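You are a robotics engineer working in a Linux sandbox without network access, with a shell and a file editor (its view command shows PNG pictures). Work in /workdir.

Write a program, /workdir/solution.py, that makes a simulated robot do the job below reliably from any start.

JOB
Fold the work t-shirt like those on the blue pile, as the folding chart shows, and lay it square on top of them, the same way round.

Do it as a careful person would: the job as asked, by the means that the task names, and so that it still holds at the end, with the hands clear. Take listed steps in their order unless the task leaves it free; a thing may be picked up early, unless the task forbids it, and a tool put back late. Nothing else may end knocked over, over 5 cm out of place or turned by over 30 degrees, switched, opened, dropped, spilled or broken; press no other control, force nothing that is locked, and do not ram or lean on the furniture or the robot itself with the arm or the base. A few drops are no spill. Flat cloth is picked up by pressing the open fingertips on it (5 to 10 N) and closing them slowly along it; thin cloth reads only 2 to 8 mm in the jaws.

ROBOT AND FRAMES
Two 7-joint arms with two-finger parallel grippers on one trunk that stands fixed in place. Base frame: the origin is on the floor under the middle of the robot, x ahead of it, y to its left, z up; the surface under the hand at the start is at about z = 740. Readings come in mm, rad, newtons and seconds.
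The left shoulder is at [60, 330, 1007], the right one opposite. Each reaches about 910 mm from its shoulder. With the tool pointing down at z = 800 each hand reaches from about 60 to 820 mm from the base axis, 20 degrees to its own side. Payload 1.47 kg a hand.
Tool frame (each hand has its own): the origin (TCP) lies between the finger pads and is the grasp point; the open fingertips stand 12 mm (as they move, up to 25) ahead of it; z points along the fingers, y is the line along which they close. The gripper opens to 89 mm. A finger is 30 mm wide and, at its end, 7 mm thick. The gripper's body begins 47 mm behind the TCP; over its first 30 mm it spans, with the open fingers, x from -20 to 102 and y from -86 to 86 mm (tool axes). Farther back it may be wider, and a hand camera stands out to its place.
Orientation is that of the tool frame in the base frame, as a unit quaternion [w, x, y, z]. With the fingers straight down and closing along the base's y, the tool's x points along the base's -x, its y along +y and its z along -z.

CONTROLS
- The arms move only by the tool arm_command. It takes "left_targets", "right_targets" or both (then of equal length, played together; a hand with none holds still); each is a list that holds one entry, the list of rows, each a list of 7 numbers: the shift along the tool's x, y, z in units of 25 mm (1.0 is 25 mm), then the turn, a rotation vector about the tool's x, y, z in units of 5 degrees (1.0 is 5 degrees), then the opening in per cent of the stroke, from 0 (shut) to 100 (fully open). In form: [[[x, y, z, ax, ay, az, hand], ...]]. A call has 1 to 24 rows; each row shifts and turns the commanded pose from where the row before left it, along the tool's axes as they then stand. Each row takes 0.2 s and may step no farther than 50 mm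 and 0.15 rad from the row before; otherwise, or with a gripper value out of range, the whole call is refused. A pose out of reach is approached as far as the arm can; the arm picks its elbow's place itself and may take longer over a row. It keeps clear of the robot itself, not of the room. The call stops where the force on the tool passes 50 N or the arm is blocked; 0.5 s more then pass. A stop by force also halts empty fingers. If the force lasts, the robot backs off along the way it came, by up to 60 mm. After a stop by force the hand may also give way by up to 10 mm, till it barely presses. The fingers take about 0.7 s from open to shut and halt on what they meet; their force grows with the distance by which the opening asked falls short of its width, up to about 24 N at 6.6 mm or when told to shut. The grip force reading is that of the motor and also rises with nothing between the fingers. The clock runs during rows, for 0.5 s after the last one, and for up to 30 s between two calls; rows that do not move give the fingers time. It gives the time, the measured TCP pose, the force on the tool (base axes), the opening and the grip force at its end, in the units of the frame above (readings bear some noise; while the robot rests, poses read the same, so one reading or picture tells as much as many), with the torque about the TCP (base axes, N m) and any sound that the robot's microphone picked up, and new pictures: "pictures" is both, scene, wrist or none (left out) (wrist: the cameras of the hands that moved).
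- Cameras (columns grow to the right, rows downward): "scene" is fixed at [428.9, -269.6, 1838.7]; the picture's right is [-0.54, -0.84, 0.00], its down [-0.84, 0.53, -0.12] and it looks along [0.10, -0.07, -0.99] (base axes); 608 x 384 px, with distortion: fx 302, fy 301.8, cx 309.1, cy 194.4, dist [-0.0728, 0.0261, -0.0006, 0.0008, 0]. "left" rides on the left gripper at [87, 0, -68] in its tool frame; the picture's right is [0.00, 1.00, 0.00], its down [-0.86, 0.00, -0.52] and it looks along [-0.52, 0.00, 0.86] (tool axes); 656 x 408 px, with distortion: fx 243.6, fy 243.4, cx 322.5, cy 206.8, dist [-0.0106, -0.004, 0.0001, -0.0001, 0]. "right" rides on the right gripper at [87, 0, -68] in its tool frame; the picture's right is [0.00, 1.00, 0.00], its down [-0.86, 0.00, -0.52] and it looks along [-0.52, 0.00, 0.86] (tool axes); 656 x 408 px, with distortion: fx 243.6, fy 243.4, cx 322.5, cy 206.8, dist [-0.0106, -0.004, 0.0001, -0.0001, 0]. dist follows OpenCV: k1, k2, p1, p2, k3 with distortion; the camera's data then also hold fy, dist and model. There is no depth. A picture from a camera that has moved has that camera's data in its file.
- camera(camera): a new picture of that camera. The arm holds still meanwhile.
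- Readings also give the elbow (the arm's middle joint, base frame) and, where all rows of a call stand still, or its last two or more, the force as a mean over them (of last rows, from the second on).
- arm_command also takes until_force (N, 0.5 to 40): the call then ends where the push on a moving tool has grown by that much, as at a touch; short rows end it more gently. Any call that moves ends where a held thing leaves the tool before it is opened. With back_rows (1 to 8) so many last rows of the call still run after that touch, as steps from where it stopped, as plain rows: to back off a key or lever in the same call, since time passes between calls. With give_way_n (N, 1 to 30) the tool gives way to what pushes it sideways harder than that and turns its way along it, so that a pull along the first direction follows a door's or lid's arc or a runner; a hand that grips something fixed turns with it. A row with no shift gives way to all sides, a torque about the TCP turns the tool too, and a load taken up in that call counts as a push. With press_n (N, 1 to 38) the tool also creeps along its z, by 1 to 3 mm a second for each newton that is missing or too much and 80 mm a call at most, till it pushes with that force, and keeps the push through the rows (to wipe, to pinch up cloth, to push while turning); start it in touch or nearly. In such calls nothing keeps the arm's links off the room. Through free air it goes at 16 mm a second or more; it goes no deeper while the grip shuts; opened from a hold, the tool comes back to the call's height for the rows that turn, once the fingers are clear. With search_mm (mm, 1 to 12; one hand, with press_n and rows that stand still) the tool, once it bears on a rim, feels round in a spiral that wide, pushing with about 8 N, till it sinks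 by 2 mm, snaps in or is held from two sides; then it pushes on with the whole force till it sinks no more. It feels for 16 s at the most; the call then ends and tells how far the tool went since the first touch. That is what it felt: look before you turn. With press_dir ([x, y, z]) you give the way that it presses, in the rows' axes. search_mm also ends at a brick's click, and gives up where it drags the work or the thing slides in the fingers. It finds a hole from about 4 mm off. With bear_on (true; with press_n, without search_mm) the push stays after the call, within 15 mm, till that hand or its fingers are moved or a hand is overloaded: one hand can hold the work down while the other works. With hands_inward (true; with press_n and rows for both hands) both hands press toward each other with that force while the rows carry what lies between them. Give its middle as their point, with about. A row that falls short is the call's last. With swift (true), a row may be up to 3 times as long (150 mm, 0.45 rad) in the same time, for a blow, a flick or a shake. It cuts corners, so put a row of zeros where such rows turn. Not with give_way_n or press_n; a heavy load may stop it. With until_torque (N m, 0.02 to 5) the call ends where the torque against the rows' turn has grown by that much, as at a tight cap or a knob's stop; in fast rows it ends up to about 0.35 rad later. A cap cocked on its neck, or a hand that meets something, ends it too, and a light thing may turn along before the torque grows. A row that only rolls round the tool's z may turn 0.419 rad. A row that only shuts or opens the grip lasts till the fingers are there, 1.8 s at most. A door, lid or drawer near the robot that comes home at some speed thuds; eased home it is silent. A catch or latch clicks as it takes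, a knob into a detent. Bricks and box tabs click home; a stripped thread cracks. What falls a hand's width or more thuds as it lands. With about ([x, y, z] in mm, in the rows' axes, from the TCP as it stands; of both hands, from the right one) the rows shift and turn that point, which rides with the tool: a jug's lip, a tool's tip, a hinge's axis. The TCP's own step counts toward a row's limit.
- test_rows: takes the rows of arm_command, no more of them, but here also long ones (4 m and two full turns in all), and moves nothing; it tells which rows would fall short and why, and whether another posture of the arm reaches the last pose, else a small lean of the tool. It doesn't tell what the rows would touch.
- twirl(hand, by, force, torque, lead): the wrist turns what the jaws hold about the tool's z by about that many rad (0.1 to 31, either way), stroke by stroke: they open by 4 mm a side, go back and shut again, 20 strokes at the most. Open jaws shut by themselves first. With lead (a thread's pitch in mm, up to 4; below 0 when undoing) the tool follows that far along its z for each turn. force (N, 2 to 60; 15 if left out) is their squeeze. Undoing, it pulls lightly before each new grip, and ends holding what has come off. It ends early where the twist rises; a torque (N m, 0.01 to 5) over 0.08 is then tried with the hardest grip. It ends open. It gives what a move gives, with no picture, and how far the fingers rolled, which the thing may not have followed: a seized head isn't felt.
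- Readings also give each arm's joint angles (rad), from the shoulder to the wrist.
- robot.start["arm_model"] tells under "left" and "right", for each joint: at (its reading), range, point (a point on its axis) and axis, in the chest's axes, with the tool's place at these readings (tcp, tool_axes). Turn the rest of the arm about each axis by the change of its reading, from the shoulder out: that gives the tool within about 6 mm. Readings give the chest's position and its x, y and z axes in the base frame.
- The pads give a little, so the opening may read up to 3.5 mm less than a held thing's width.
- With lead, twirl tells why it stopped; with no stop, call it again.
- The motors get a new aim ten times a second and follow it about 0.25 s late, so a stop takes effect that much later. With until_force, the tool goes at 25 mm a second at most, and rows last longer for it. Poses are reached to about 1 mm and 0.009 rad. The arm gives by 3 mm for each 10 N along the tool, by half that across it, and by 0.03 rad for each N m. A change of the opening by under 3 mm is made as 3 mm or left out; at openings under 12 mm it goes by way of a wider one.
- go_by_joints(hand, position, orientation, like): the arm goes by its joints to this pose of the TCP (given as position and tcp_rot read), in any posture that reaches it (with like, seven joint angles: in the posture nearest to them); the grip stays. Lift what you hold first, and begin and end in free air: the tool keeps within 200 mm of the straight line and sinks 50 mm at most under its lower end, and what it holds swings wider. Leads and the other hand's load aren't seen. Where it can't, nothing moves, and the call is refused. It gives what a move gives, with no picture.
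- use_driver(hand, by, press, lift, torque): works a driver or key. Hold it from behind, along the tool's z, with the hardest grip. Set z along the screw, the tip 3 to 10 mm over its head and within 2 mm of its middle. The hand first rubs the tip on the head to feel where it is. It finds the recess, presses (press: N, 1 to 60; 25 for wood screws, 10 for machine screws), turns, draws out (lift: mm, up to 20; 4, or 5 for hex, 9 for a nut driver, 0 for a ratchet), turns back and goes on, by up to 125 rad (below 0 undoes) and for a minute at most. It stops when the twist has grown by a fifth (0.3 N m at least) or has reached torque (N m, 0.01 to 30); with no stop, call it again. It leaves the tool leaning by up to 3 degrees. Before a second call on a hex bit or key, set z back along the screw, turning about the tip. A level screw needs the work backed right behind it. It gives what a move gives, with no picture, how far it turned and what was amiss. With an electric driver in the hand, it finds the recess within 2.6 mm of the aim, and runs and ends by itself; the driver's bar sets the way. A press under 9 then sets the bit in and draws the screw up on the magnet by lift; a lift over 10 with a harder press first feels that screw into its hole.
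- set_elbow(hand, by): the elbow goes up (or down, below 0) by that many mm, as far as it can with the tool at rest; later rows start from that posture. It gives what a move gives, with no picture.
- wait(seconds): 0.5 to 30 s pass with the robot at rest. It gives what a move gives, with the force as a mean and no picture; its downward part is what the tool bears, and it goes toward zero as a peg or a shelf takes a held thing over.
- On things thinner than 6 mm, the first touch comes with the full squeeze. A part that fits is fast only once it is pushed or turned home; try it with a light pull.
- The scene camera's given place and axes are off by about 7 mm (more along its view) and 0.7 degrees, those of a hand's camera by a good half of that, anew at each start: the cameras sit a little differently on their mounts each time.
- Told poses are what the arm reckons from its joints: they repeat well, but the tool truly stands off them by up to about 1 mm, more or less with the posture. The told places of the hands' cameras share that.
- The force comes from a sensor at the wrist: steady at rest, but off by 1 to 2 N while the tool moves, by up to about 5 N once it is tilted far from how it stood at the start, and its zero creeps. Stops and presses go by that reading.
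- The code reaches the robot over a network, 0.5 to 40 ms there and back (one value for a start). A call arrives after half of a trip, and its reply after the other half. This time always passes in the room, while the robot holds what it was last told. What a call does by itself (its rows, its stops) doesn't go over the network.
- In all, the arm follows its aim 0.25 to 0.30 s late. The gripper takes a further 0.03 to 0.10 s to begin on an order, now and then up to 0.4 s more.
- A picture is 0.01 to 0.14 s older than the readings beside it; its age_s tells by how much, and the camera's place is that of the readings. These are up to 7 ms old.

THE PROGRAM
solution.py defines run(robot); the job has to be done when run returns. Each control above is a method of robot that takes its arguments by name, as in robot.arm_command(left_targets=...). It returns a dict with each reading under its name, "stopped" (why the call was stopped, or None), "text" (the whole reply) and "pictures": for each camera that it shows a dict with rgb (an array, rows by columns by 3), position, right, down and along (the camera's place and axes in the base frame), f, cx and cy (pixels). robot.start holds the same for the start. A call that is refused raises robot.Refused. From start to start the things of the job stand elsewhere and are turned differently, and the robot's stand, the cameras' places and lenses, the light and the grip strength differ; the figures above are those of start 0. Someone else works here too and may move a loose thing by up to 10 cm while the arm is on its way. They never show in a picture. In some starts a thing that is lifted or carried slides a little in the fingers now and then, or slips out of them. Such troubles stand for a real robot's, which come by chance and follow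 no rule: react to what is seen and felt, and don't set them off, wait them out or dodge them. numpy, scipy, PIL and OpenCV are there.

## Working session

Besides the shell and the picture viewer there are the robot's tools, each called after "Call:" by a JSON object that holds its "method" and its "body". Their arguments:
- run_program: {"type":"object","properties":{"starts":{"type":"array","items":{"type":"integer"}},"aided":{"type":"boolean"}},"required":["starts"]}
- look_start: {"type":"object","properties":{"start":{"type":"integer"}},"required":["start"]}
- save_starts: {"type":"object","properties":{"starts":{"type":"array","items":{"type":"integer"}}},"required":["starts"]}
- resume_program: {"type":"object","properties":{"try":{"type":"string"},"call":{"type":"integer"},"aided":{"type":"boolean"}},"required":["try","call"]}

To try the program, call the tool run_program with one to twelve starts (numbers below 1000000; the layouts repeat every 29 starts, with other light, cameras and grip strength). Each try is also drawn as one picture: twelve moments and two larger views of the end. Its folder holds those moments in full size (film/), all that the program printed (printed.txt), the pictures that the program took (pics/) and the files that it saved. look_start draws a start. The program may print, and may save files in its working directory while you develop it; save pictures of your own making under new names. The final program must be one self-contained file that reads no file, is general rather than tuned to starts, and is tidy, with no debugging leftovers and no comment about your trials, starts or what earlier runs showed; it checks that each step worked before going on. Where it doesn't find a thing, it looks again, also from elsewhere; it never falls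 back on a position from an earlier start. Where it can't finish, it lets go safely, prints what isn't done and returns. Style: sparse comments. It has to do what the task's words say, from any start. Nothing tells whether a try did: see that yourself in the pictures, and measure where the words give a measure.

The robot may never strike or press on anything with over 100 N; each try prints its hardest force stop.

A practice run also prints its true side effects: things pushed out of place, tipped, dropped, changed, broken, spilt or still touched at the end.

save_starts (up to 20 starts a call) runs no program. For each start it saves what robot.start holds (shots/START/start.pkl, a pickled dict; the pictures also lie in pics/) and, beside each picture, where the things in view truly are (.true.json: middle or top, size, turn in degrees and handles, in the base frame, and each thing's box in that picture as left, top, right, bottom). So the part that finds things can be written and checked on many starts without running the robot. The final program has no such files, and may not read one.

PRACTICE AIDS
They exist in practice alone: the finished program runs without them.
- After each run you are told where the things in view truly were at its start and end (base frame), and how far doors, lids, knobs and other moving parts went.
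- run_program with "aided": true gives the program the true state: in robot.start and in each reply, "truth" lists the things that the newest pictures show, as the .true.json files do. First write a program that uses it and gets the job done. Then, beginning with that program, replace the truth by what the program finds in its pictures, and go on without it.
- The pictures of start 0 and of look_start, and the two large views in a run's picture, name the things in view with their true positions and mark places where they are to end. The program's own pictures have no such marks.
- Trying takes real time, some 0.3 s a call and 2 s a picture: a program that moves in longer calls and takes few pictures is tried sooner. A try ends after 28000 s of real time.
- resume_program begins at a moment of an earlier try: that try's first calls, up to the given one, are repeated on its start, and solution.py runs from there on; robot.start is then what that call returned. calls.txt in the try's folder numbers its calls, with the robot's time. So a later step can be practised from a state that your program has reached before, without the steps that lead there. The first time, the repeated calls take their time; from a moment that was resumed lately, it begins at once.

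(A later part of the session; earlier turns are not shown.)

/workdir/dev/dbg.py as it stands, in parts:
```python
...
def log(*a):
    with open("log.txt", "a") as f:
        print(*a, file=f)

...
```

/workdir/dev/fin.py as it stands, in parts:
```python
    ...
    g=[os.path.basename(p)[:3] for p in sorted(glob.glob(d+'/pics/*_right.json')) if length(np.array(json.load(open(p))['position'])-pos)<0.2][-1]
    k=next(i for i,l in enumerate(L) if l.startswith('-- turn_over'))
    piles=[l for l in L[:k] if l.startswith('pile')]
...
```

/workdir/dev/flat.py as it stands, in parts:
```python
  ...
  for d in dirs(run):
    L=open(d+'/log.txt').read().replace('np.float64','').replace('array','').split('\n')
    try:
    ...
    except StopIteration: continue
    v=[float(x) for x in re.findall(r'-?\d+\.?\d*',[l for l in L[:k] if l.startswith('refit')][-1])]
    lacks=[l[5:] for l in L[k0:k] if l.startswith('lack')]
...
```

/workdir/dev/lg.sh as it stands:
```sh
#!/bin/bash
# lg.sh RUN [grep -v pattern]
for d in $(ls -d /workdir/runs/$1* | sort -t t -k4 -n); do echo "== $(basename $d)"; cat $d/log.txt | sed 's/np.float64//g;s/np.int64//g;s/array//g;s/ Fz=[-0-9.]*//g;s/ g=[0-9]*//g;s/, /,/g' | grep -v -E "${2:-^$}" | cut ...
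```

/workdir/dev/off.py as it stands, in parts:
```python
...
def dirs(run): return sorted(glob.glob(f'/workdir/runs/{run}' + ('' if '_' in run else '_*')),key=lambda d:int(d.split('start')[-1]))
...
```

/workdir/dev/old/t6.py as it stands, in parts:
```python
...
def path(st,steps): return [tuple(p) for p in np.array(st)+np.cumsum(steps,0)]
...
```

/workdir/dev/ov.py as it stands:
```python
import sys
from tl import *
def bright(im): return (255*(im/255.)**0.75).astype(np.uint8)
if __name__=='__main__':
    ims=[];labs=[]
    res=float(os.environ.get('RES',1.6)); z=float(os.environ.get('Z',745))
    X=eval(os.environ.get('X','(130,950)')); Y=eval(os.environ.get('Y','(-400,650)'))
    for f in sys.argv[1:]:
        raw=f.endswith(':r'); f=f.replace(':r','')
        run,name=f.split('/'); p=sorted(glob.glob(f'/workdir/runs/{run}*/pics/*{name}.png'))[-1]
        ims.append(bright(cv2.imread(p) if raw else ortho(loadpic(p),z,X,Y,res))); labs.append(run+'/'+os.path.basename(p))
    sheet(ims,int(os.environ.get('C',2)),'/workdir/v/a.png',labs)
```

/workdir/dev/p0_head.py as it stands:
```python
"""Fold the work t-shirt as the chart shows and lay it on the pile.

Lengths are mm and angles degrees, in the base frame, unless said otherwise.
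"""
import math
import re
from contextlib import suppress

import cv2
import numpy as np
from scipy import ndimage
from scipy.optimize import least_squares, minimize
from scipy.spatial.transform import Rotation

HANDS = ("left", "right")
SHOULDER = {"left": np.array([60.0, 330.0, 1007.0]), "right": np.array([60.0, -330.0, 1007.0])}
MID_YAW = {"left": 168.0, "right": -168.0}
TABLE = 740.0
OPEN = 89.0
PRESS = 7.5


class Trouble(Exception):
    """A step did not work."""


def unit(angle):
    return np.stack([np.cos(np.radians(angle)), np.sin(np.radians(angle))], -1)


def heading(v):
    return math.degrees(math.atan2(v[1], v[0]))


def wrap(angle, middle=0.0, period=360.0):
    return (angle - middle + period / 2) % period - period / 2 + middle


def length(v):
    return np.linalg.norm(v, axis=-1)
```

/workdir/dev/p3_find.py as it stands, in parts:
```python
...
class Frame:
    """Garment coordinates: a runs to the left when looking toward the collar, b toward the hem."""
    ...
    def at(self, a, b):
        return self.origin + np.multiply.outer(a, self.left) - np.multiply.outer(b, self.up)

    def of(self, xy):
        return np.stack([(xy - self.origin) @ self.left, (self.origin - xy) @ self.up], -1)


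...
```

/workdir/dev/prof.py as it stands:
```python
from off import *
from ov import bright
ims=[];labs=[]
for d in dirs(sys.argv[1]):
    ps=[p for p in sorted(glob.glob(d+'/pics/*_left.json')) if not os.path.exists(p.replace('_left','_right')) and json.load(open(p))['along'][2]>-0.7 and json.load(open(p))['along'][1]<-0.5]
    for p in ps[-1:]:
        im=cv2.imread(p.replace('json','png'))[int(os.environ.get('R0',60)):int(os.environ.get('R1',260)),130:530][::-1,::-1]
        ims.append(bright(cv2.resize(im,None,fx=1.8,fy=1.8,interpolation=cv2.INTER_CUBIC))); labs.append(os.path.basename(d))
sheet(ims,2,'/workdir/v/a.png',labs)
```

Call:
{"method": "run_program", "body": {"starts": [1128,1130,1131,1132,1133,1134,1135,1136,1137,1138,1139,1140], "aided": true}}

```text
start 1128: the program ran to its end; ended at 280 s after 96 calls; force stops 0; side effects: none; picture: runs/039_start1128/film.png
truly, at the start (base frame, mm): work t-shirt middle [445.0, 27.0, 751.0], its own corners (two of the hem, then the upper outer ends) [[596.0, 52.0, 766.0], [341.0, 128.0, 790.0], [582.0, -256.0, 741.0], [304.0, 319.0, 741.0]], the middle of its top edge [615.0, 125.0, 742.0], 47% lying open; folded work t-shirt middle [422.0, -459.0, 789.0], turned -88.0 degrees
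truly, at the end (base frame, mm): work t-shirt middle [418.0, -448.0, 812.0], its own corners (two of the hem, then the upper outer ends) [[571.0, -321.0, 803.0], [563.0, -564.0, 807.0], [491.0, -430.0, 813.0], [497.0, -450.0, 833.0]], the middle of its top edge [593.0, -435.0, 800.0], 29% lying open; folded work t-shirt middle [440.0, -448.0, 789.0], turned -88.0 degrees; folded work t-shirt middle [455.0, -443.0, 769.0], turned -87.0 degrees
The shirt lies folded on the pile.

start 1130: the program ran to its end; ended at 294 s after 95 calls; force stops 0; side effects: none; picture: runs/039_start1130/film.png
truly, at the start (base frame, mm): work t-shirt middle [433.0, -54.0, 751.0], its own corners (two of the hem, then the upper outer ends) [[581.0, -17.0, 766.0], [322.0, 39.0, 790.0], [590.0, -326.0, 741.0], [271.0, 228.0, 741.0]], the middle of its top edge [595.0, 56.0, 742.0], 47% lying open; folded work t-shirt middle [438.0, -655.0, 789.0], turned -81.0 degrees; folded work t-shirt middle [452.0, -650.0, 769.0], turned -80.0 degrees; folded work t-shirt middle [446.0, -642.0, 749.0], turned -83.0 degrees
truly, at the end (base frame, mm): work t-shirt middle [434.0, -638.0, 810.0], its own corners (two of the hem, then the upper outer ends) [[556.0, -498.0, 821.0], [592.0, -685.0, 806.0], [530.0, -640.0, 805.0], [508.0, -597.0, 818.0]], the middle of its top edge [610.0, -597.0, 800.0], 30% lying open; folded work t-shirt middle [442.0, -639.0, 789.0], turned -80.0 degrees; folded work t-shirt middle [458.0, -631.0, 769.0], turned -80.0 degrees
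The shirt lies folded on the pile.

start 1131: the program ran to its end; ended at 299 s after 95 calls; force stops 0; side effects: none; picture: runs/039_start1131/film.png
truly, at the start (base frame, mm): work t-shirt middle [579.0, -48.0, 751.0], its own corners (two of the hem, then the upper outer ends) [[728.0, -13.0, 766.0], [469.0, 47.0, 790.0], [733.0, -321.0, 741.0], [420.0, 236.0, 741.0]], the middle of its top edge [742.0, 61.0, 742.0], 47% lying open; folded work t-shirt middle [526.0, -617.0, 789.0], turned -86.0 degrees; folded work t-shirt middle [541.0, -611.0, 769.0], turned -85.0 degrees; folded work t-shirt middle [535.0, -609.0, 749.0], turned -88.0 degrees
truly, at the end (base frame, mm): work t-shirt middle [504.0, -619.0, 812.0], its own corners (two of the hem, then the upper outer ends) [[623.0, -515.0, 804.0], [644.0, -709.0, 805.0], [592.0, -638.0, 809.0], [575.0, -616.0, 811.0]], the middle of its top edge [693.0, -614.0, 800.0], 31% lying open; folded work t-shirt middle [520.0, -617.0, 789.0], turned -88.0 degrees; folded work t-shirt middle [536.0, -612.0, 769.0], turned -87.0 degrees
The shirt lies folded on the pile.

start 1132: the program ran to its end; ended at 296 s after 92 calls; force stops 0; side effects: none; picture: runs/039_start1132/film.png
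truly, at the start (base frame, mm): work t-shirt middle [406.0, -12.0, 751.0], its own corners (two of the hem, then the upper outer ends) [[555.0, 20.0, 766.0], [297.0, 84.0, 790.0], [556.0, -288.0, 741.0], [252.0, 273.0, 741.0]], the middle of its top edge [571.0, 94.0, 742.0], 47% lying open; folded work t-shirt middle [427.0, -587.0, 789.0], turned -90.0 degrees; folded work t-shirt middle [443.0, -586.0, 769.0], turned -89.0 degrees; folded work t-shirt middle [438.0, -584.0, 749.0], turned -92.0 degrees
truly, at the end (base frame, mm): work t-shirt middle [411.0, -588.0, 813.0], its own corners (two of the hem, then the upper outer ends) [[549.0, -484.0, 804.0], [535.0, -670.0, 808.0], [503.0, -613.0, 828.0], [509.0, -571.0, 829.0]], the middle of its top edge [592.0, -598.0, 800.0], 31% lying open; folded work t-shirt middle [424.0, -583.0, 789.0], turned -91.0 degrees; folded work t-shirt middle [440.0, -582.0, 769.0], turned -90.0 degrees
The shirt lies folded on the pile.

start 1133: the program ran to its end; ended at 287 s after 91 calls; force stops 0; side effects: none; picture: runs/039_start1133/film.png
truly, at the start (base frame, mm): work t-shirt middle [445.0, -21.0, 751.0], its own corners (two of the hem, then the upper outer ends) [[590.0, 29.0, 766.0], [326.0, 62.0, 790.0], [625.0, -278.0, 741.0], [259.0, 246.0, 741.0]], the middle of its top edge [597.0, 103.0, 742.0], 47% lying open; folded work t-shirt middle [449.0, -570.0, 789.0], turned -79.0 degrees; folded work t-shirt middle [463.0, -566.0, 769.0], turned -78.0 degrees; folded work t-shirt middle [457.0, -559.0, 749.0], turned -81.0 degrees
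truly, at the end (base frame, mm): work t-shirt middle [457.0, -556.0, 812.0], its own corners (two of the hem, then the upper outer ends) [[591.0, -418.0, 811.0], [622.0, -618.0, 806.0], [535.0, -561.0, 811.0], [532.0, -546.0, 814.0]], the middle of its top edge [627.0, -502.0, 800.0], 30% lying open; folded work t-shirt middle [472.0, -559.0, 789.0], turned -79.0 degrees; folded work t-shirt middle [487.0, -554.0, 769.0], turned -78.0 degrees
The shirt lies folded on the pile.

start 1134: the program ran to its end; ended at 273 s after 93 calls; force stops 0; side effects: none; picture: runs/039_start1134/film.png
truly, at the start (base frame, mm): work t-shirt middle [570.0, -8.0, 751.0], its own corners (two of the hem, then the upper outer ends) [[717.0, 35.0, 766.0], [455.0, 81.0, 790.0], [738.0, -273.0, 741.0], [397.0, 267.0, 741.0]], the middle of its top edge [728.0, 109.0, 742.0], 47% lying open
truly, at the end (base frame, mm): work t-shirt middle [553.0, -541.0, 812.0], its own corners (two of the hem, then the upper outer ends) [[658.0, -412.0, 805.0], [709.0, -606.0, 801.0], [658.0, -531.0, 820.0], [631.0, -519.0, 816.0]], the middle of its top edge [733.0, -527.0, 802.0], 30% lying open; folded work t-shirt middle [564.0, -532.0, 789.0], turned -85.0 degrees; folded work t-shirt middle [579.0, -523.0, 769.0], turned -84.0 degrees
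The shirt lies folded on the pile.

start 1135: the program ran to its end; ended at 290 s after 96 calls; force stops 0; side effects: none; picture: runs/039_start1135/film.png
truly, at the start (base frame, mm): work t-shirt middle [469.0, 15.0, 751.0], its own corners (two of the hem, then the upper outer ends) [[619.0, 46.0, 766.0], [362.0, 113.0, 790.0], [615.0, -263.0, 741.0], [319.0, 303.0, 741.0]], the middle of its top edge [636.0, 118.0, 742.0], 47% lying open
truly, at the end (base frame, mm): work t-shirt middle [418.0, -559.0, 810.0], its own corners (two of the hem, then the upper outer ends) [[568.0, -407.0, 792.0], [554.0, -655.0, 807.0], [492.0, -586.0, 808.0], [490.0, -540.0, 814.0]], the middle of its top edge [599.0, -556.0, 800.0], 31% lying open; folded work t-shirt middle [433.0, -565.0, 789.0], turned -92.0 degrees; folded work t-shirt middle [451.0, -563.0, 769.0], turned -91.0 degrees
The shirt lies folded on the pile.

start 1136: the program ran to its end; ended at 284 s after 95 calls; force stops 0; side effects: none; picture: runs/039_start1136/film.png
truly, at the start (base frame, mm): work t-shirt middle [570.0, 93.0, 751.0], its own corners (two of the hem, then the upper outer ends) [[722.0, 76.0, 766.0], [497.0, 218.0, 790.0], [624.0, -217.0, 741.0], [515.0, 413.0, 741.0]], the middle of its top edge [760.0, 140.0, 742.0], 47% lying open; folded work t-shirt middle [526.0, -477.0, 789.0], turned -86.0 degrees; folded work t-shirt middle [541.0, -470.0, 769.0], turned -85.0 degrees; folded work t-shirt middle [535.0, -468.0, 749.0], turned -87.0 degrees
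truly, at the end (base frame, mm): work t-shirt middle [504.0, -478.0, 813.0], its own corners (two of the hem, then the upper outer ends) [[615.0, -356.0, 805.0], [653.0, -528.0, 803.0], [603.0, -467.0, 817.0], [597.0, -445.0, 823.0]], the middle of its top edge [685.0, -487.0, 800.0], 29% lying open; folded work t-shirt middle [521.0, -473.0, 789.0], turned -87.0 degrees; folded work t-shirt middle [537.0, -467.0, 769.0], turned -86.0 degrees
The shirt lies folded on the pile.

start 1137: the program ran to its end; ended at 287 s after 95 calls; force stops 0; side effects: none; picture: runs/039_start1137/film.png
truly, at the start (base frame, mm): work t-shirt middle [445.0, 88.0, 751.0], its own corners (two of the hem, then the upper outer ends) [[598.0, 97.0, 766.0], [353.0, 200.0, 790.0], [550.0, -208.0, 741.0], [338.0, 394.0, 741.0]], the middle of its top edge [625.0, 167.0, 742.0], 47% lying open; folded work t-shirt middle [446.0, -517.0, 789.0], turned -97.0 degrees; folded work t-shirt middle [462.0, -525.0, 769.0], turned -96.0 degrees; folded work t-shirt middle [456.0, -521.0, 749.0], turned -98.0 degrees
truly, at the end (base frame, mm): work t-shirt middle [426.0, -507.0, 810.0], its own corners (two of the hem, then the upper outer ends) [[564.0, -423.0, 804.0], [536.0, -600.0, 805.0], [519.0, -529.0, 807.0], [534.0, -501.0, 813.0]], the middle of its top edge [614.0, -540.0, 800.0], 31% lying open; folded work t-shirt middle [441.0, -513.0, 789.0], turned -98.0 degrees; folded work t-shirt middle [459.0, -520.0, 769.0], turned -96.0 degrees
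The shirt lies folded on the pile.

start 1138: the program ran to its end; ended at 268 s after 86 calls; force stops 0; side effects: none; picture: runs/039_start1138/film.png
truly, at the start (base frame, mm): work t-shirt middle [440.0, 14.0, 751.0], its own corners (two of the hem, then the upper outer ends) [[594.0, 18.0, 766.0], [352.0, 128.0, 790.0], [537.0, -285.0, 741.0], [342.0, 323.0, 741.0]], the middle of its top edge [623.0, 87.0, 742.0], 47% lying open; folded work t-shirt middle [469.0, -556.0, 789.0], turned -85.0 degrees; folded work t-shirt middle [484.0, -548.0, 769.0], turned -84.0 degrees; folded work t-shirt middle [478.0, -546.0, 749.0], turned -87.0 degrees
truly, at the end (base frame, mm): work t-shirt middle [448.0, -554.0, 814.0], its own corners (two of the hem, then the upper outer ends) [[563.0, -461.0, 804.0], [588.0, -628.0, 804.0], [524.0, -560.0, 818.0], [501.0, -491.0, 823.0]], the middle of its top edge [635.0, -559.0, 800.0], 30% lying open; folded work t-shirt middle [466.0, -553.0, 789.0], turned -87.0 degrees; folded work t-shirt middle [482.0, -545.0, 769.0], turned -85.0 degrees
The shirt lies folded on the pile.

start 1139: the program ran to its end; ended at 288 s after 95 calls; force stops 0; side effects: none; picture: runs/039_start1139/film.png
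truly, at the start (base frame, mm): work t-shirt middle [485.0, -43.0, 751.0], its own corners (two of the hem, then the upper outer ends) [[629.0, 8.0, 766.0], [365.0, 38.0, 790.0], [669.0, -298.0, 741.0], [295.0, 221.0, 741.0]], the middle of its top edge [635.0, 83.0, 742.0], 47% lying open; folded work t-shirt middle [520.0, -564.0, 789.0], turned -95.0 degrees; folded work t-shirt middle [537.0, -570.0, 769.0], turned -94.0 degrees
truly, at the end (base frame, mm): work t-shirt middle [494.0, -561.0, 812.0], its own corners (two of the hem, then the upper outer ends) [[616.0, -484.0, 804.0], [630.0, -671.0, 803.0], [571.0, -569.0, 810.0], [568.0, -581.0, 818.0]], the middle of its top edge [677.0, -599.0, 800.0], 29% lying open; folded work t-shirt middle [508.0, -558.0, 789.0], turned -96.0 degrees; folded work t-shirt middle [524.0, -564.0, 769.0], turned -95.0 degrees
The shirt lies folded on the pile.

start 1140: the program ran to its end; ended at 282 s after 99 calls; force stops 0; side effects: none; picture: runs/039_start1140/film.png
truly, at the start (base frame, mm): work t-shirt middle [391.0, -26.0, 751.0], its own corners (two of the hem, then the upper outer ends) [[541.0, 5.0, 766.0], [283.0, 71.0, 790.0], [537.0, -304.0, 741.0], [240.0, 262.0, 741.0]], the middle of its top edge [557.0, 78.0, 742.0], 47% lying open; folded work t-shirt middle [460.0, -512.0, 789.0], turned -96.0 degrees; folded work t-shirt middle [477.0, -520.0, 769.0], turned -95.0 degrees; folded work t-shirt middle [471.0, -516.0, 749.0], turned -98.0 degrees
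truly, at the end (base frame, mm): work t-shirt middle [448.0, -500.0, 811.0], its own corners (two of the hem, then the upper outer ends) [[596.0, -403.0, 807.0], [596.0, -591.0, 808.0], [532.0, -513.0, 808.0], [527.0, -499.0, 824.0]], the middle of its top edge [628.0, -524.0, 800.0], 30% lying open; folded work t-shirt middle [460.0, -508.0, 789.0], turned -97.0 degrees; folded work t-shirt middle [477.0, -515.0, 769.0], turned -96.0 degrees
The shirt lies folded on the pile.
```

```bash
cd /workdir/dev; W=170 ./lg.sh 039 "^--|^pinch|^grip|^refit|^lack|true|^pile|^   [TP]|^on pile|^end" | head -120; R0=185 R1=300 python3 prof.py 039; cp ../v/a.png ../v/b.png; python3 fin.py 039 end
```

```text
== 039_start1128
variant    {'STROKE': 32,'LAST': 8}
corner -1 666 -234
corner 1 668 231
centre [580. 520.] 84.2 [[132,-132],[134,-136],[138,-133],[132,-126],[114,-132]] [672,666,644]
centre [577. 394.] 84.2 [[141,-136],[134,-140],[143,-143]] [352,362,353]
centre [576. 394.] 84.2 [[141,-136],[134,-141],[141,-142]] [353,363,354]
== 039_start1130
variant    {}
corner -1 665 -234
corner 1 665 237
centre [568. 516.] 85.8 [[135,-139],[141,-139],[139,-139],[131,-127],[123,-135]] [680,674,678]
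centre [563. 380.] 83.7 [[137,-140],[141,-138],[144,-144]] [350,353,344]
centre [564. 380.] 83.3 [[138,-140],[141,-138],[143,-143]] [349,353,346]
  ! t=286.0 stopped in row 24 (right hand): the force on the tool changed by as much as was asked; the commanded pose now lies on the row's line,as far along as the tool 
   stop right [411.8,-480.2,757.5] [-0.4,-0.2,0.1] [0.03,-0.09,0.01] [-1.24,0.22,0.79,2.59,-0.73,0.4,-1.53] [128.0,-413.0,1284.8] [[ 412. -494.  757.]]
== 039_start1131
variant    {'STROKE': 24,'LAST': 8}
corner -1 659 -232
corner 1 665 248
centre [560. 532.] 90.1 [[135,-142],[139,-140],[148,-142],[138,-137],[123,-133]] [674,670,674]
centre [565. 407.] 86.1 [[139,-134],[137,-139],[142,-143]] [359,368,361]
centre [565. 407.] 86.3 [[139,-135],[137,-139],[143,-143]] [360,368,361]
== 039_start1132
variant    {}
corner -1 658 -233
corner 1 668 241
centre [570. 519.] 85.2 [[137,-133],[142,-139],[140,-142],[141,-138],[129,-129]] [669,670,674]
centre [564. 399.] 83.6 [[136,-133],[139,-139],[146,-147]] [363,366,361]
centre [564. 399.] 83.7 [[136,-133],[140,-139],[147,-147]] [363,366,361]
== 039_start1133
variant    {'STROKE': 32,'LAST': 8}
corner -1 661 -233
corner 1 657 234
centre [568. 514.] 85.6 [[136,-141],[139,-140],[142,-140],[136,-132],[125,-136]] [669,664,663]
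centre [561. 387.] 83.2 [[134,-136],[136,-138],[144,-145]] [340,352,344]
centre [561. 387.] 83.2 [[134,-135],[136,-138],[145,-145]] [342,354,345]
== 039_start1134
variant    {'STROKE': 24,'LAST': 8}
corner -1 652 -234
corner 1 649 250
centre [560. 525.] 92.5 [[136,-144],[136,-134],[134,-136],[130,-132],[124,-126]] [664,660,662]
centre [569. 409.] 89.1 [[136,-137],[134,-133],[136,-139]] [358,366,355]
centre [569. 409.] 89.1 [[136,-137],[134,-133],[136,-139]] [358,366,355]
  ! t=271.9 right hand out of reach,approached as far as the arm can: row 1 (row 1: joint 1 at its end (1 is at the shoulder); short by 4.0 mm and 0.017 rad)
  ! t=272.6 right hand out of reach,approached as far as the arm can: row 1 (row 1: joint 1 at its end (1 is at the shoulder); short by 6.0 mm and 0.0 rad)
== 039_start1135
variant    {'STROKE': 24,'LAST': 8}
corner -1 652 -234
corner 1 662 240
centre [572. 516.] 85.5 [[135,-137],[140,-140],[139,-141],[131,-130],[120,-135]] [673,671,669]
centre [565. 382.] 82.3 [[134,-137],[139,-141],[148,-148]] [345,352,346]
centre [566. 383.] 82.2 [[134,-136],[140,-140],[147,-147]] [345,353,347]
== 039_start1136
variant    {}
corner -1 646 -226
corner 1 663 262
centre [561. 535.] 92.0 [[136,-138],[136,-133],[135,-139],[134,-138],[126,-123]] [675,672,672]
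centre [557. 407.] 90.0 [[132,-134],[134,-131],[138,-138]] [362,368,356]
centre [558. 407.] 89.8 [[132,-134],[134,-131],[138,-138]] [362,368,356]
== 039_start1137
variant    {'STROKE': 32,'LAST': 8}
corner -1 661 -240
corner 1 671 229
centre [556. 534.] 86.1 [[132,-137],[139,-137],[142,-140],[138,-138],[125,-133]] [666,670,677]
centre [564. 404.] 83.7 [[138,-133],[136,-141],[146,-145]] [358,362,359]
centre [564. 404.] 83.8 [[138,-134],[137,-141],[147,-143]] [358,365,360]
== 039_start1138
variant    {'STROKE': 32,'LAST': 8}
corner -1 659 -238
corner 1 680 242
centre [569. 518.] 85.4 [[137,-135],[136,-138],[139,-141],[136,-130],[129,-131]] [679,680,684]
centre [556. 393.] 84.6 [[135,-132],[133,-134],[139,-138]] [366,371,365]
centre [557. 393.] 84.5 [[136,-131],[134,-134],[140,-137]] [366,373,365]
== 039_start1139
variant    {'STROKE': 32,'LAST': 8}
corner -1 648 -237
corner 1 654 242
centre [565. 511.] 87.2 [[138,-137],[139,-140],[140,-141],[134,-131],[122,-128]] [650,654,662]
centre [565. 398.] 85.1 [[138,-137],[138,-137],[139,-140]] [358,364,352]
centre [565. 398.] 85.2 [[138,-136],[137,-137],[139,-140]] [358,364,352]
== 039_start1140
variant    {'STROKE': 24,'LAST': 8}
corner -1 644 -239
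corner 1 656 231
centre [565. 510.] 86.2 [[136,-137],[138,-142],[139,-143],[138,-136],[127,-129]] [662,662,665]
centre [561. 380.] 84.8 [[134,-136],[139,-136],[145,-142]] [342,346,336]
centre [562. 380.] 84.8 [[135,-136],[140,-137],[146,-141]] [341,346,337]
039_start1128 {'STROKE': 32, 'LAST': 8} corners [[-139, 351, 23], [-126, 35, 15], [153, 44, 3], [139, 346, 20]] neck [ 8. 25.] top 39.0
039_start1130 {} corners [[-127, 351, 20], [-133, 26, 28], [144, 25, 21], [142, 345, 28]] neck [12.  5.] top 37.0
039_start1131 {'STROKE': 24, 'LAST': 8} corners [[-139, 354, 27], [-152, 21, 4], [140, 19, 7], [135, 357, 24]] neck [-3.  5.] top 37.0
039_start1132 {} corners [[-138, 358, 8], [-152, 24, 7], [131, 16, 10], [143, 352, 10]] neck [-12.  10.] top 42.0
039_start1133 {'STROKE': 32, 'LAST': 8} corners [[-142, 339, 15], [-131, 23, 13], [156, 38, -2], [134, 354, 24]] neck [26. 15.] top 39.0
039_start1134 {'STROKE': 24, 'LAST': 8} corners [[-143, 334, 26], [-141, 12, -7], [157, 50, 14], [118, 363, 15]] neck [-10.   9.] top 37.0
039_start1135 {'STROKE': 24, 'LAST': 8} corners [[-141, 348, 12], [-152, 39, -1], [162, 44, -8], [149, 345, 22]] neck [15. 12.] top 37.0
039_start1136 {} corners [[-143, 346, 4], [-152, 32, -6], [112, 22, 17], [133, 360, 9]] neck [-23.  15.] top 40.0
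039_start1137 {'STROKE': 32, 'LAST': 8} corners [[-136, 18, 3], [144, 14, 10], [136, 358, 23], [-142, 351, 29]] neck [-3.  3.] top 36.0
039_start1138 {'STROKE': 32, 'LAST': 8} corners [[-132, 348, 18], [-157, 31, -14], [119, 16, 6], [130, 354, 19]] neck [-15.  10.] top 46.0
039_start1139 {'STROKE': 32, 'LAST': 8} corners [[-146, 14, -7], [136, 32, 10], [134, 347, 29], [-136, 340, 27]] neck [-23.   6.] top 37.0
039_start1140 {'STROKE': 24, 'LAST': 8} corners [[-131, 26, 20], [133, 28, 16], [137, 351, 23], [-139, 342, 17]] neck [5. 9.] top 37.0
```

View /workdir/v/a.png

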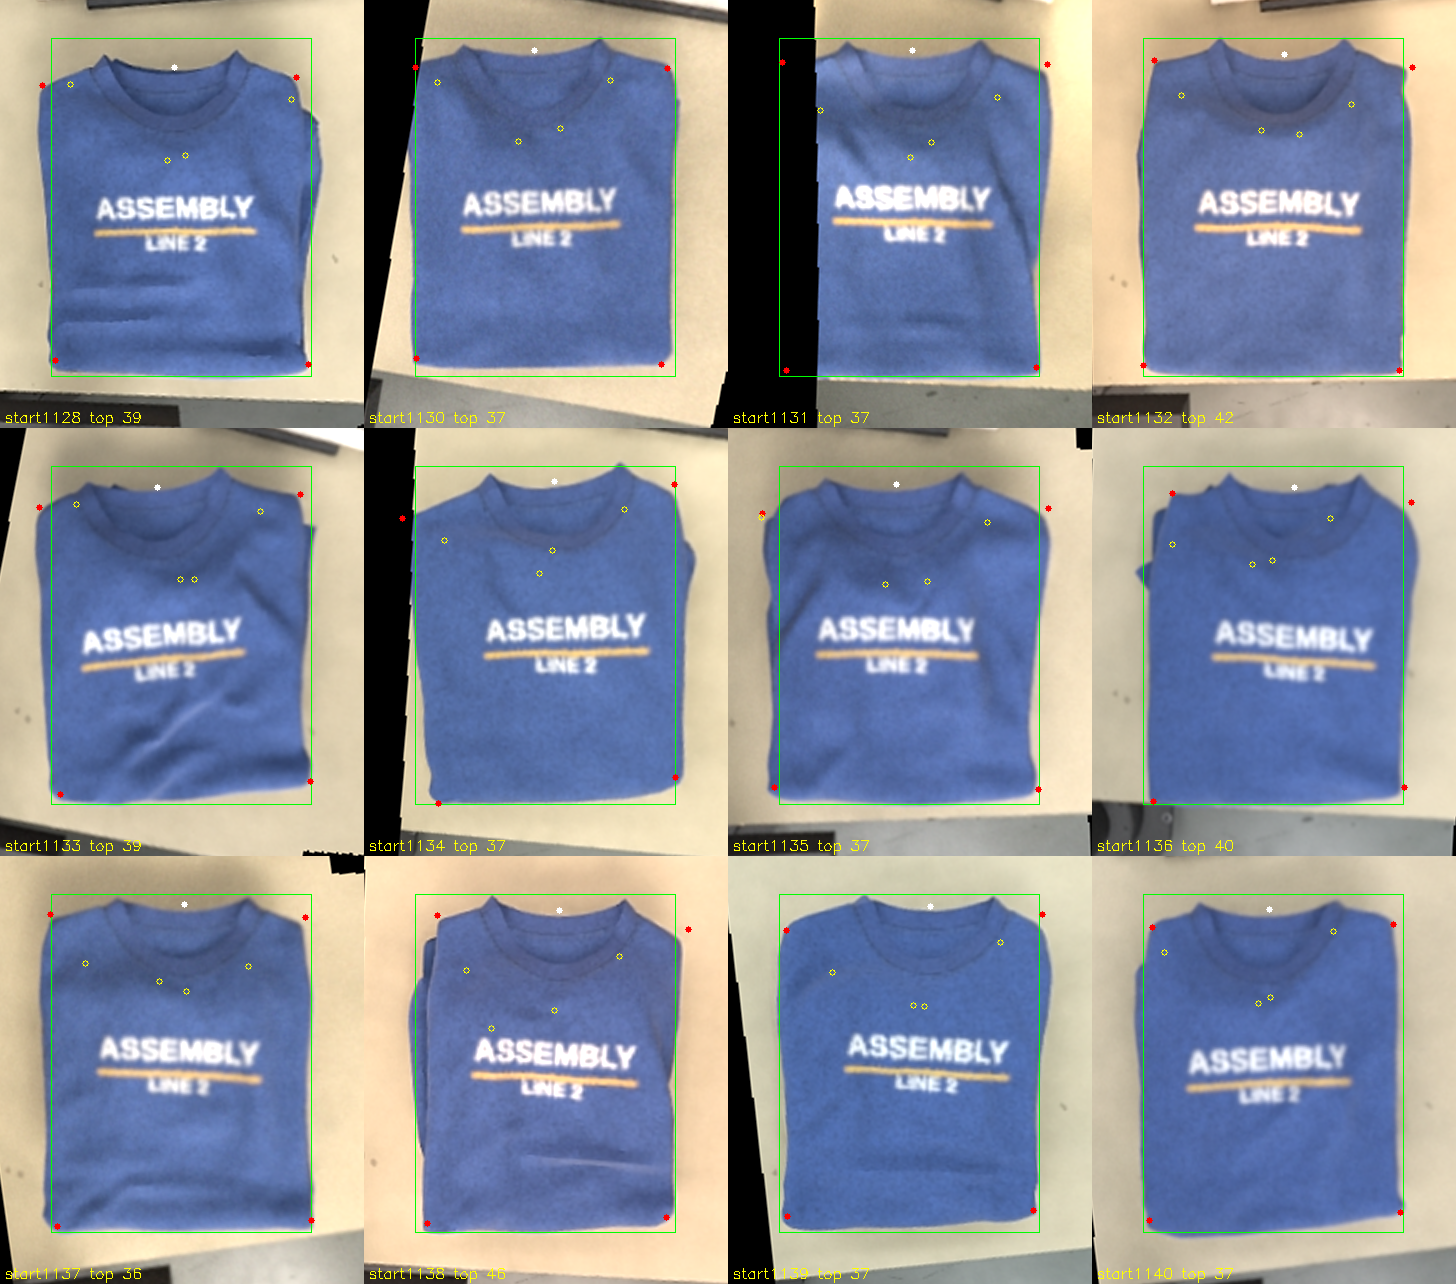

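View /workdir/v/b.png

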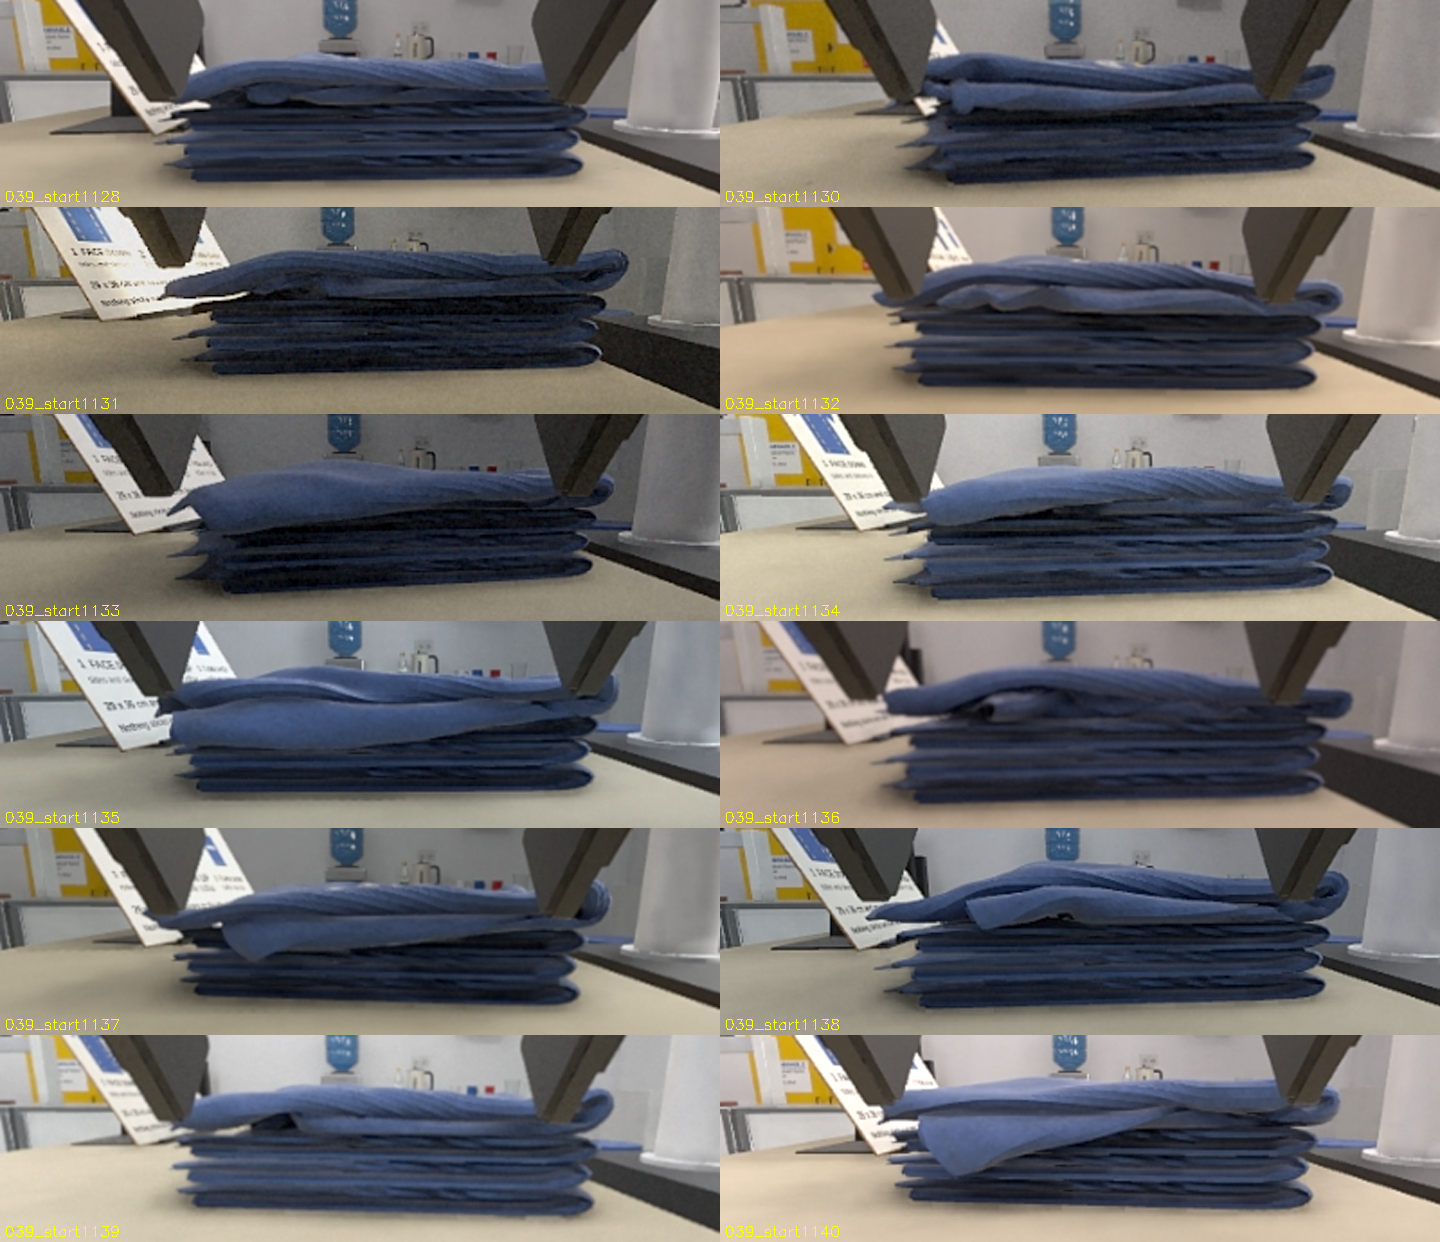

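```bash
cd /workdir/dev; cat > skew.py <<'E'
from off import *
import re
num=lambda l:[float(x) for x in re.findall(r'-?\d+\.?\d*',l)]
rows=[]
for run in sys.argv[1:]:
  for d in dirs(run):
    L=open(d+'/log.txt').read().replace('np.float64','').replace('array','').split('\n')
    try: k=next(i for i,l in enumerate(L) if l.startswith('-- turn_over'))
    except StopIteration: continue
    v=num([l for l in L[:k] if l.startswith('pile')][-1]); P=Frame(np.array(v[:2])+178*unit(v[2]),v[2])
    c=num(next(l for l in L[k:] if l.startswith('centre'))); F=Frame(c[:2],c[2])
    pin=num(next(l for l in L[k:] if l.startswith('pinch'))); spots=F.of(np.array([pin[0:2],pin[3:5]]))
    G=[l for l in L[k:] if l.startswith('grip')]
    if len(G)<3 or not any(l.startswith('on pile') for l in L): continue
    def pts(l): 
        x=num(l[l.index('[['):]); return np.array(x[:15]).reshape(5,3)
    w=[num(l[:l.index('[[')]) for l in G[:3]]
    g=[pts(l) for l in G[:3]]; f=pts(next(l for l in L if l.startswith('on pile')))
    mid=spots[:,0].mean()
    flat=F.of(g[0][:,:2])-[mid,0]; hang=P.of(g[2][:,:2]); fin=P.of(f[:,:2])
    print(os.path.basename(d)[-4:],run,'flat neck %4d hem %4d %4d'%(flat[4,0],flat[0,0],flat[1,0]),'db %3d'%(spots[0,1]-spots[1,1]),'w',w[0][2],w[0][4],w[2][2],w[2][4],
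      '| hang neck %4d b %4d hem %4d %4d z %d %d'%(hang[4,0],hang[4,1],hang[0,0],hang[1,0],g[2][0,2],g[2][1,2]),'| fin neck %4d hem %4d %4d'%(fin[4,0],fin[0,0],fin[1,0]),'P',P.at(0,178).round(),round(P.angle))
    rows.append([flat[4,0],spots[0,1]-spots[1,1],w[0][2]-w[0][4],hang[4,0],fin[4,0],hang[:2,0].mean(),fin[:2,0].mean(),P.angle,flat[:2,0].mean()])
print('flatneck db dw hangneck finneck hanghem finhem Pangle flathem');np.set_printoptions(precision=2);print(np.corrcoef(np.array(rows).T));print(np.mean(rows,0),np.std(rows,0))
E
python3 skew.py 038 039
```

```text
1120 038 flat neck    5 hem  -56   12 db   5 w 7.6 8.4 7.2 7.6 | hang neck    7 b  -93 hem   65  -72 z 886 883 | fin neck  -14 hem   95 -108 P [ 476. -159.] -4
1121 038 flat neck    6 hem  -69   -9 db  -6 w 9.1 8.4 7.7 7.7 | hang neck    0 b -111 hem  110  -49 z 894 891 | fin neck    0 hem  137  -45 P [ 508. -221.] 1
1122 038 flat neck    2 hem  -53   14 db  -4 w 8.8 8.3 7.7 7.2 | hang neck  -15 b  -66 hem   80  -45 z 875 884 | fin neck  -16 hem  129  -52 P [ 458. -229.] 4
1123 038 flat neck    0 hem  -64   36 db   0 w 10.1 8.8 7.9 7.9 | hang neck   10 b  -46 hem   65  -70 z 879 892 | fin neck    4 hem   88  -81 P [ 474. -225.] -6
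1124 038 flat neck    4 hem  -77   66 db  -9 w 12.9 10.5 8.8 8.8 | hang neck  -17 b -107 hem   93  -99 z 882 878 | fin neck   12 hem  140 -109 P [ 472. -232.] -4
1125 038 flat neck    0 hem  -86   20 db  -2 w 11.2 9.3 8.0 7.7 | hang neck   -1 b -113 hem  111  -71 z 910 911 | fin neck   17 hem  159  -77 P [ 469. -225.] -8
1126 038 flat neck    5 hem  -61   28 db  -3 w 9.1 8.8 7.7 8.0 | hang neck   -8 b -101 hem   88  -69 z 881 880 | fin neck  -15 hem  108  -82 P [ 473. -231.] -6
1127 038 flat neck    7 hem  -68   29 db   6 w 10.3 7.6 8.1 7.1 | hang neck    2 b  -96 hem   78  -70 z 896 898 | fin neck   14 hem   88  -69 P [ 465. -234.] 0
1128 038 flat neck   14 hem  -52   29 db  25 w 10.1 10.4 8.1 9.2 | hang neck   15 b  -82 hem   65  -60 z 879 907 | fin neck  -11 hem   80  -81 P [ 454. -206.] 4
1129 038 flat neck   12 hem  -35   39 db  -6 w 11.5 8.3 9.6 7.7 | hang neck  -20 b -103 hem   69  -83 z 869 867 | fin neck    2 hem   99  -88 P [ 473. -214.] -3
1130 038 flat neck    0 hem  -66   20 db   0 w 8.9 10.8 7.6 8.4 | hang neck  -23 b  -99 hem   76  -68 z 880 876 | fin neck   -7 hem  130  -63 P [ 445. -232.] 13
1128 039 flat neck   -3 hem  -79  104 db   3 w 8.1 12.9 7.3 10.4 | hang neck    6 b  -82 hem   89 -111 z 881 881 | fin neck    5 hem  119 -122 P [ 457. -220.] 4
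1130 039 flat neck   -3 hem  -71   12 db  -4 w 8.9 9.2 7.3 7.6 | hang neck   -4 b  -86 hem   91  -69 z 879 883 | fin neck   12 hem  118  -71 P [ 455. -237.] 11
1131 039 flat neck    8 hem  -61   23 db   2 w 8.9 7.9 7.3 7.3 | hang neck    4 b -108 hem   88  -76 z 896 888 | fin neck   -1 hem  100  -95 P [ 495. -211.] 5
1132 039 flat neck    5 hem  -48   40 db   0 w 8.7 8.4 7.6 7.6 | hang neck   -8 b  -91 hem   76  -83 z 902 898 | fin neck  -12 hem  100  -85 P [ 458. -215.] 2
1133 039 flat neck   -5 hem  -59   32 db   4 w 9.2 8.0 8.0 7.6 | hang neck    3 b -101 hem   74  -87 z 871 873 | fin neck   21 hem  111  -91 P [ 454. -228.] 14
1134 039 flat neck   20 hem  -59    5 db  -3 w 8.5 8.8 7.6 7.6 | hang neck  -25 b -108 hem   81  -72 z 900 878 | fin neck   -3 hem  117  -79 P [ 514. -212.] 7
1135 039 flat neck   -6 hem  -72   17 db   0 w 9.1 8.4 7.7 7.7 | hang neck    9 b  -93 hem  112  -68 z 874 880 | fin neck   12 hem  158  -86 P [ 458. -227.] -1
1136 039 flat neck    5 hem  -51   38 db  -5 w 8.8 9.2 7.6 8.0 | hang neck  -12 b -116 hem   81  -65 z 910 896 | fin neck  -23 hem  112  -61 P [ 501. -210.] 6
1137 039 flat neck    6 hem  -67   39 db   3 w 9.0 8.6 8.2 7.4 | hang neck   -9 b  -92 hem   61  -71 z 911 901 | fin neck   -2 hem  106  -70 P [ 465. -210.] -5
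1138 039 flat neck    2 hem  -48   28 db   0 w 9.3 8.7 7.5 7.5 | hang neck  -14 b  -97 hem   70  -72 z 903 894 | fin neck  -14 hem   87  -80 P [ 459. -224.] 6
1139 039 flat neck   16 hem  -58   18 db  -4 w 8.4 10.1 7.6 8.0 | hang neck  -28 b -102 hem   64  -80 z 909 877 | fin neck  -24 hem   84  -99 P [ 480. -219.] -5
1140 039 flat neck    0 hem  -60   43 db  -4 w 10.9 8.8 8.8 7.7 | hang neck   -7 b  -97 hem   77  -67 z 873 862 | fin neck    5 hem  121  -65 P [ 469. -234.] -5
flatneck db dw hangneck finneck hanghem finhem Pangle flathem
[[ 1.    0.1   0.05 -0.41 -0.5  -0.19 -0.34 -0.15 -0.04]
 [ 0.1   1.   -0.21  0.62 -0.02 -0.21 -0.4   0.16  0.11]
 [ 0.05 -0.21  1.    0.01  0.4   0.21  0.21 -0.34 -0.16]
 [-0.41  0.62  0.01  1.    0.39  0.15 -0.13 -0.06 -0.04]
 [-0.5  -0.02  0.4   0.39  1.    0.12  0.25  0.   -0.13]
 [-0.19 -0.21  0.21  0.15  0.12  1.    0.83  0.   -0.73]
 [-0.34 -0.4   0.21 -0.13  0.25  0.83  1.    0.08 -0.54]
 [-0.15  0.16 -0.34 -0.06  0.    0.    0.08  1.   -0.04]
 [-0.04  0.11 -0.16 -0.04 -0.13 -0.73 -0.54 -0.04  1.  ]]
[  4.59  -0.1    0.38  -6.05  -1.65   3.96  15.79   1.27 -15.98] [ 6.79  6.89  1.68 12.14 13.   10.42 15.43  6.14 11.5 ]
```

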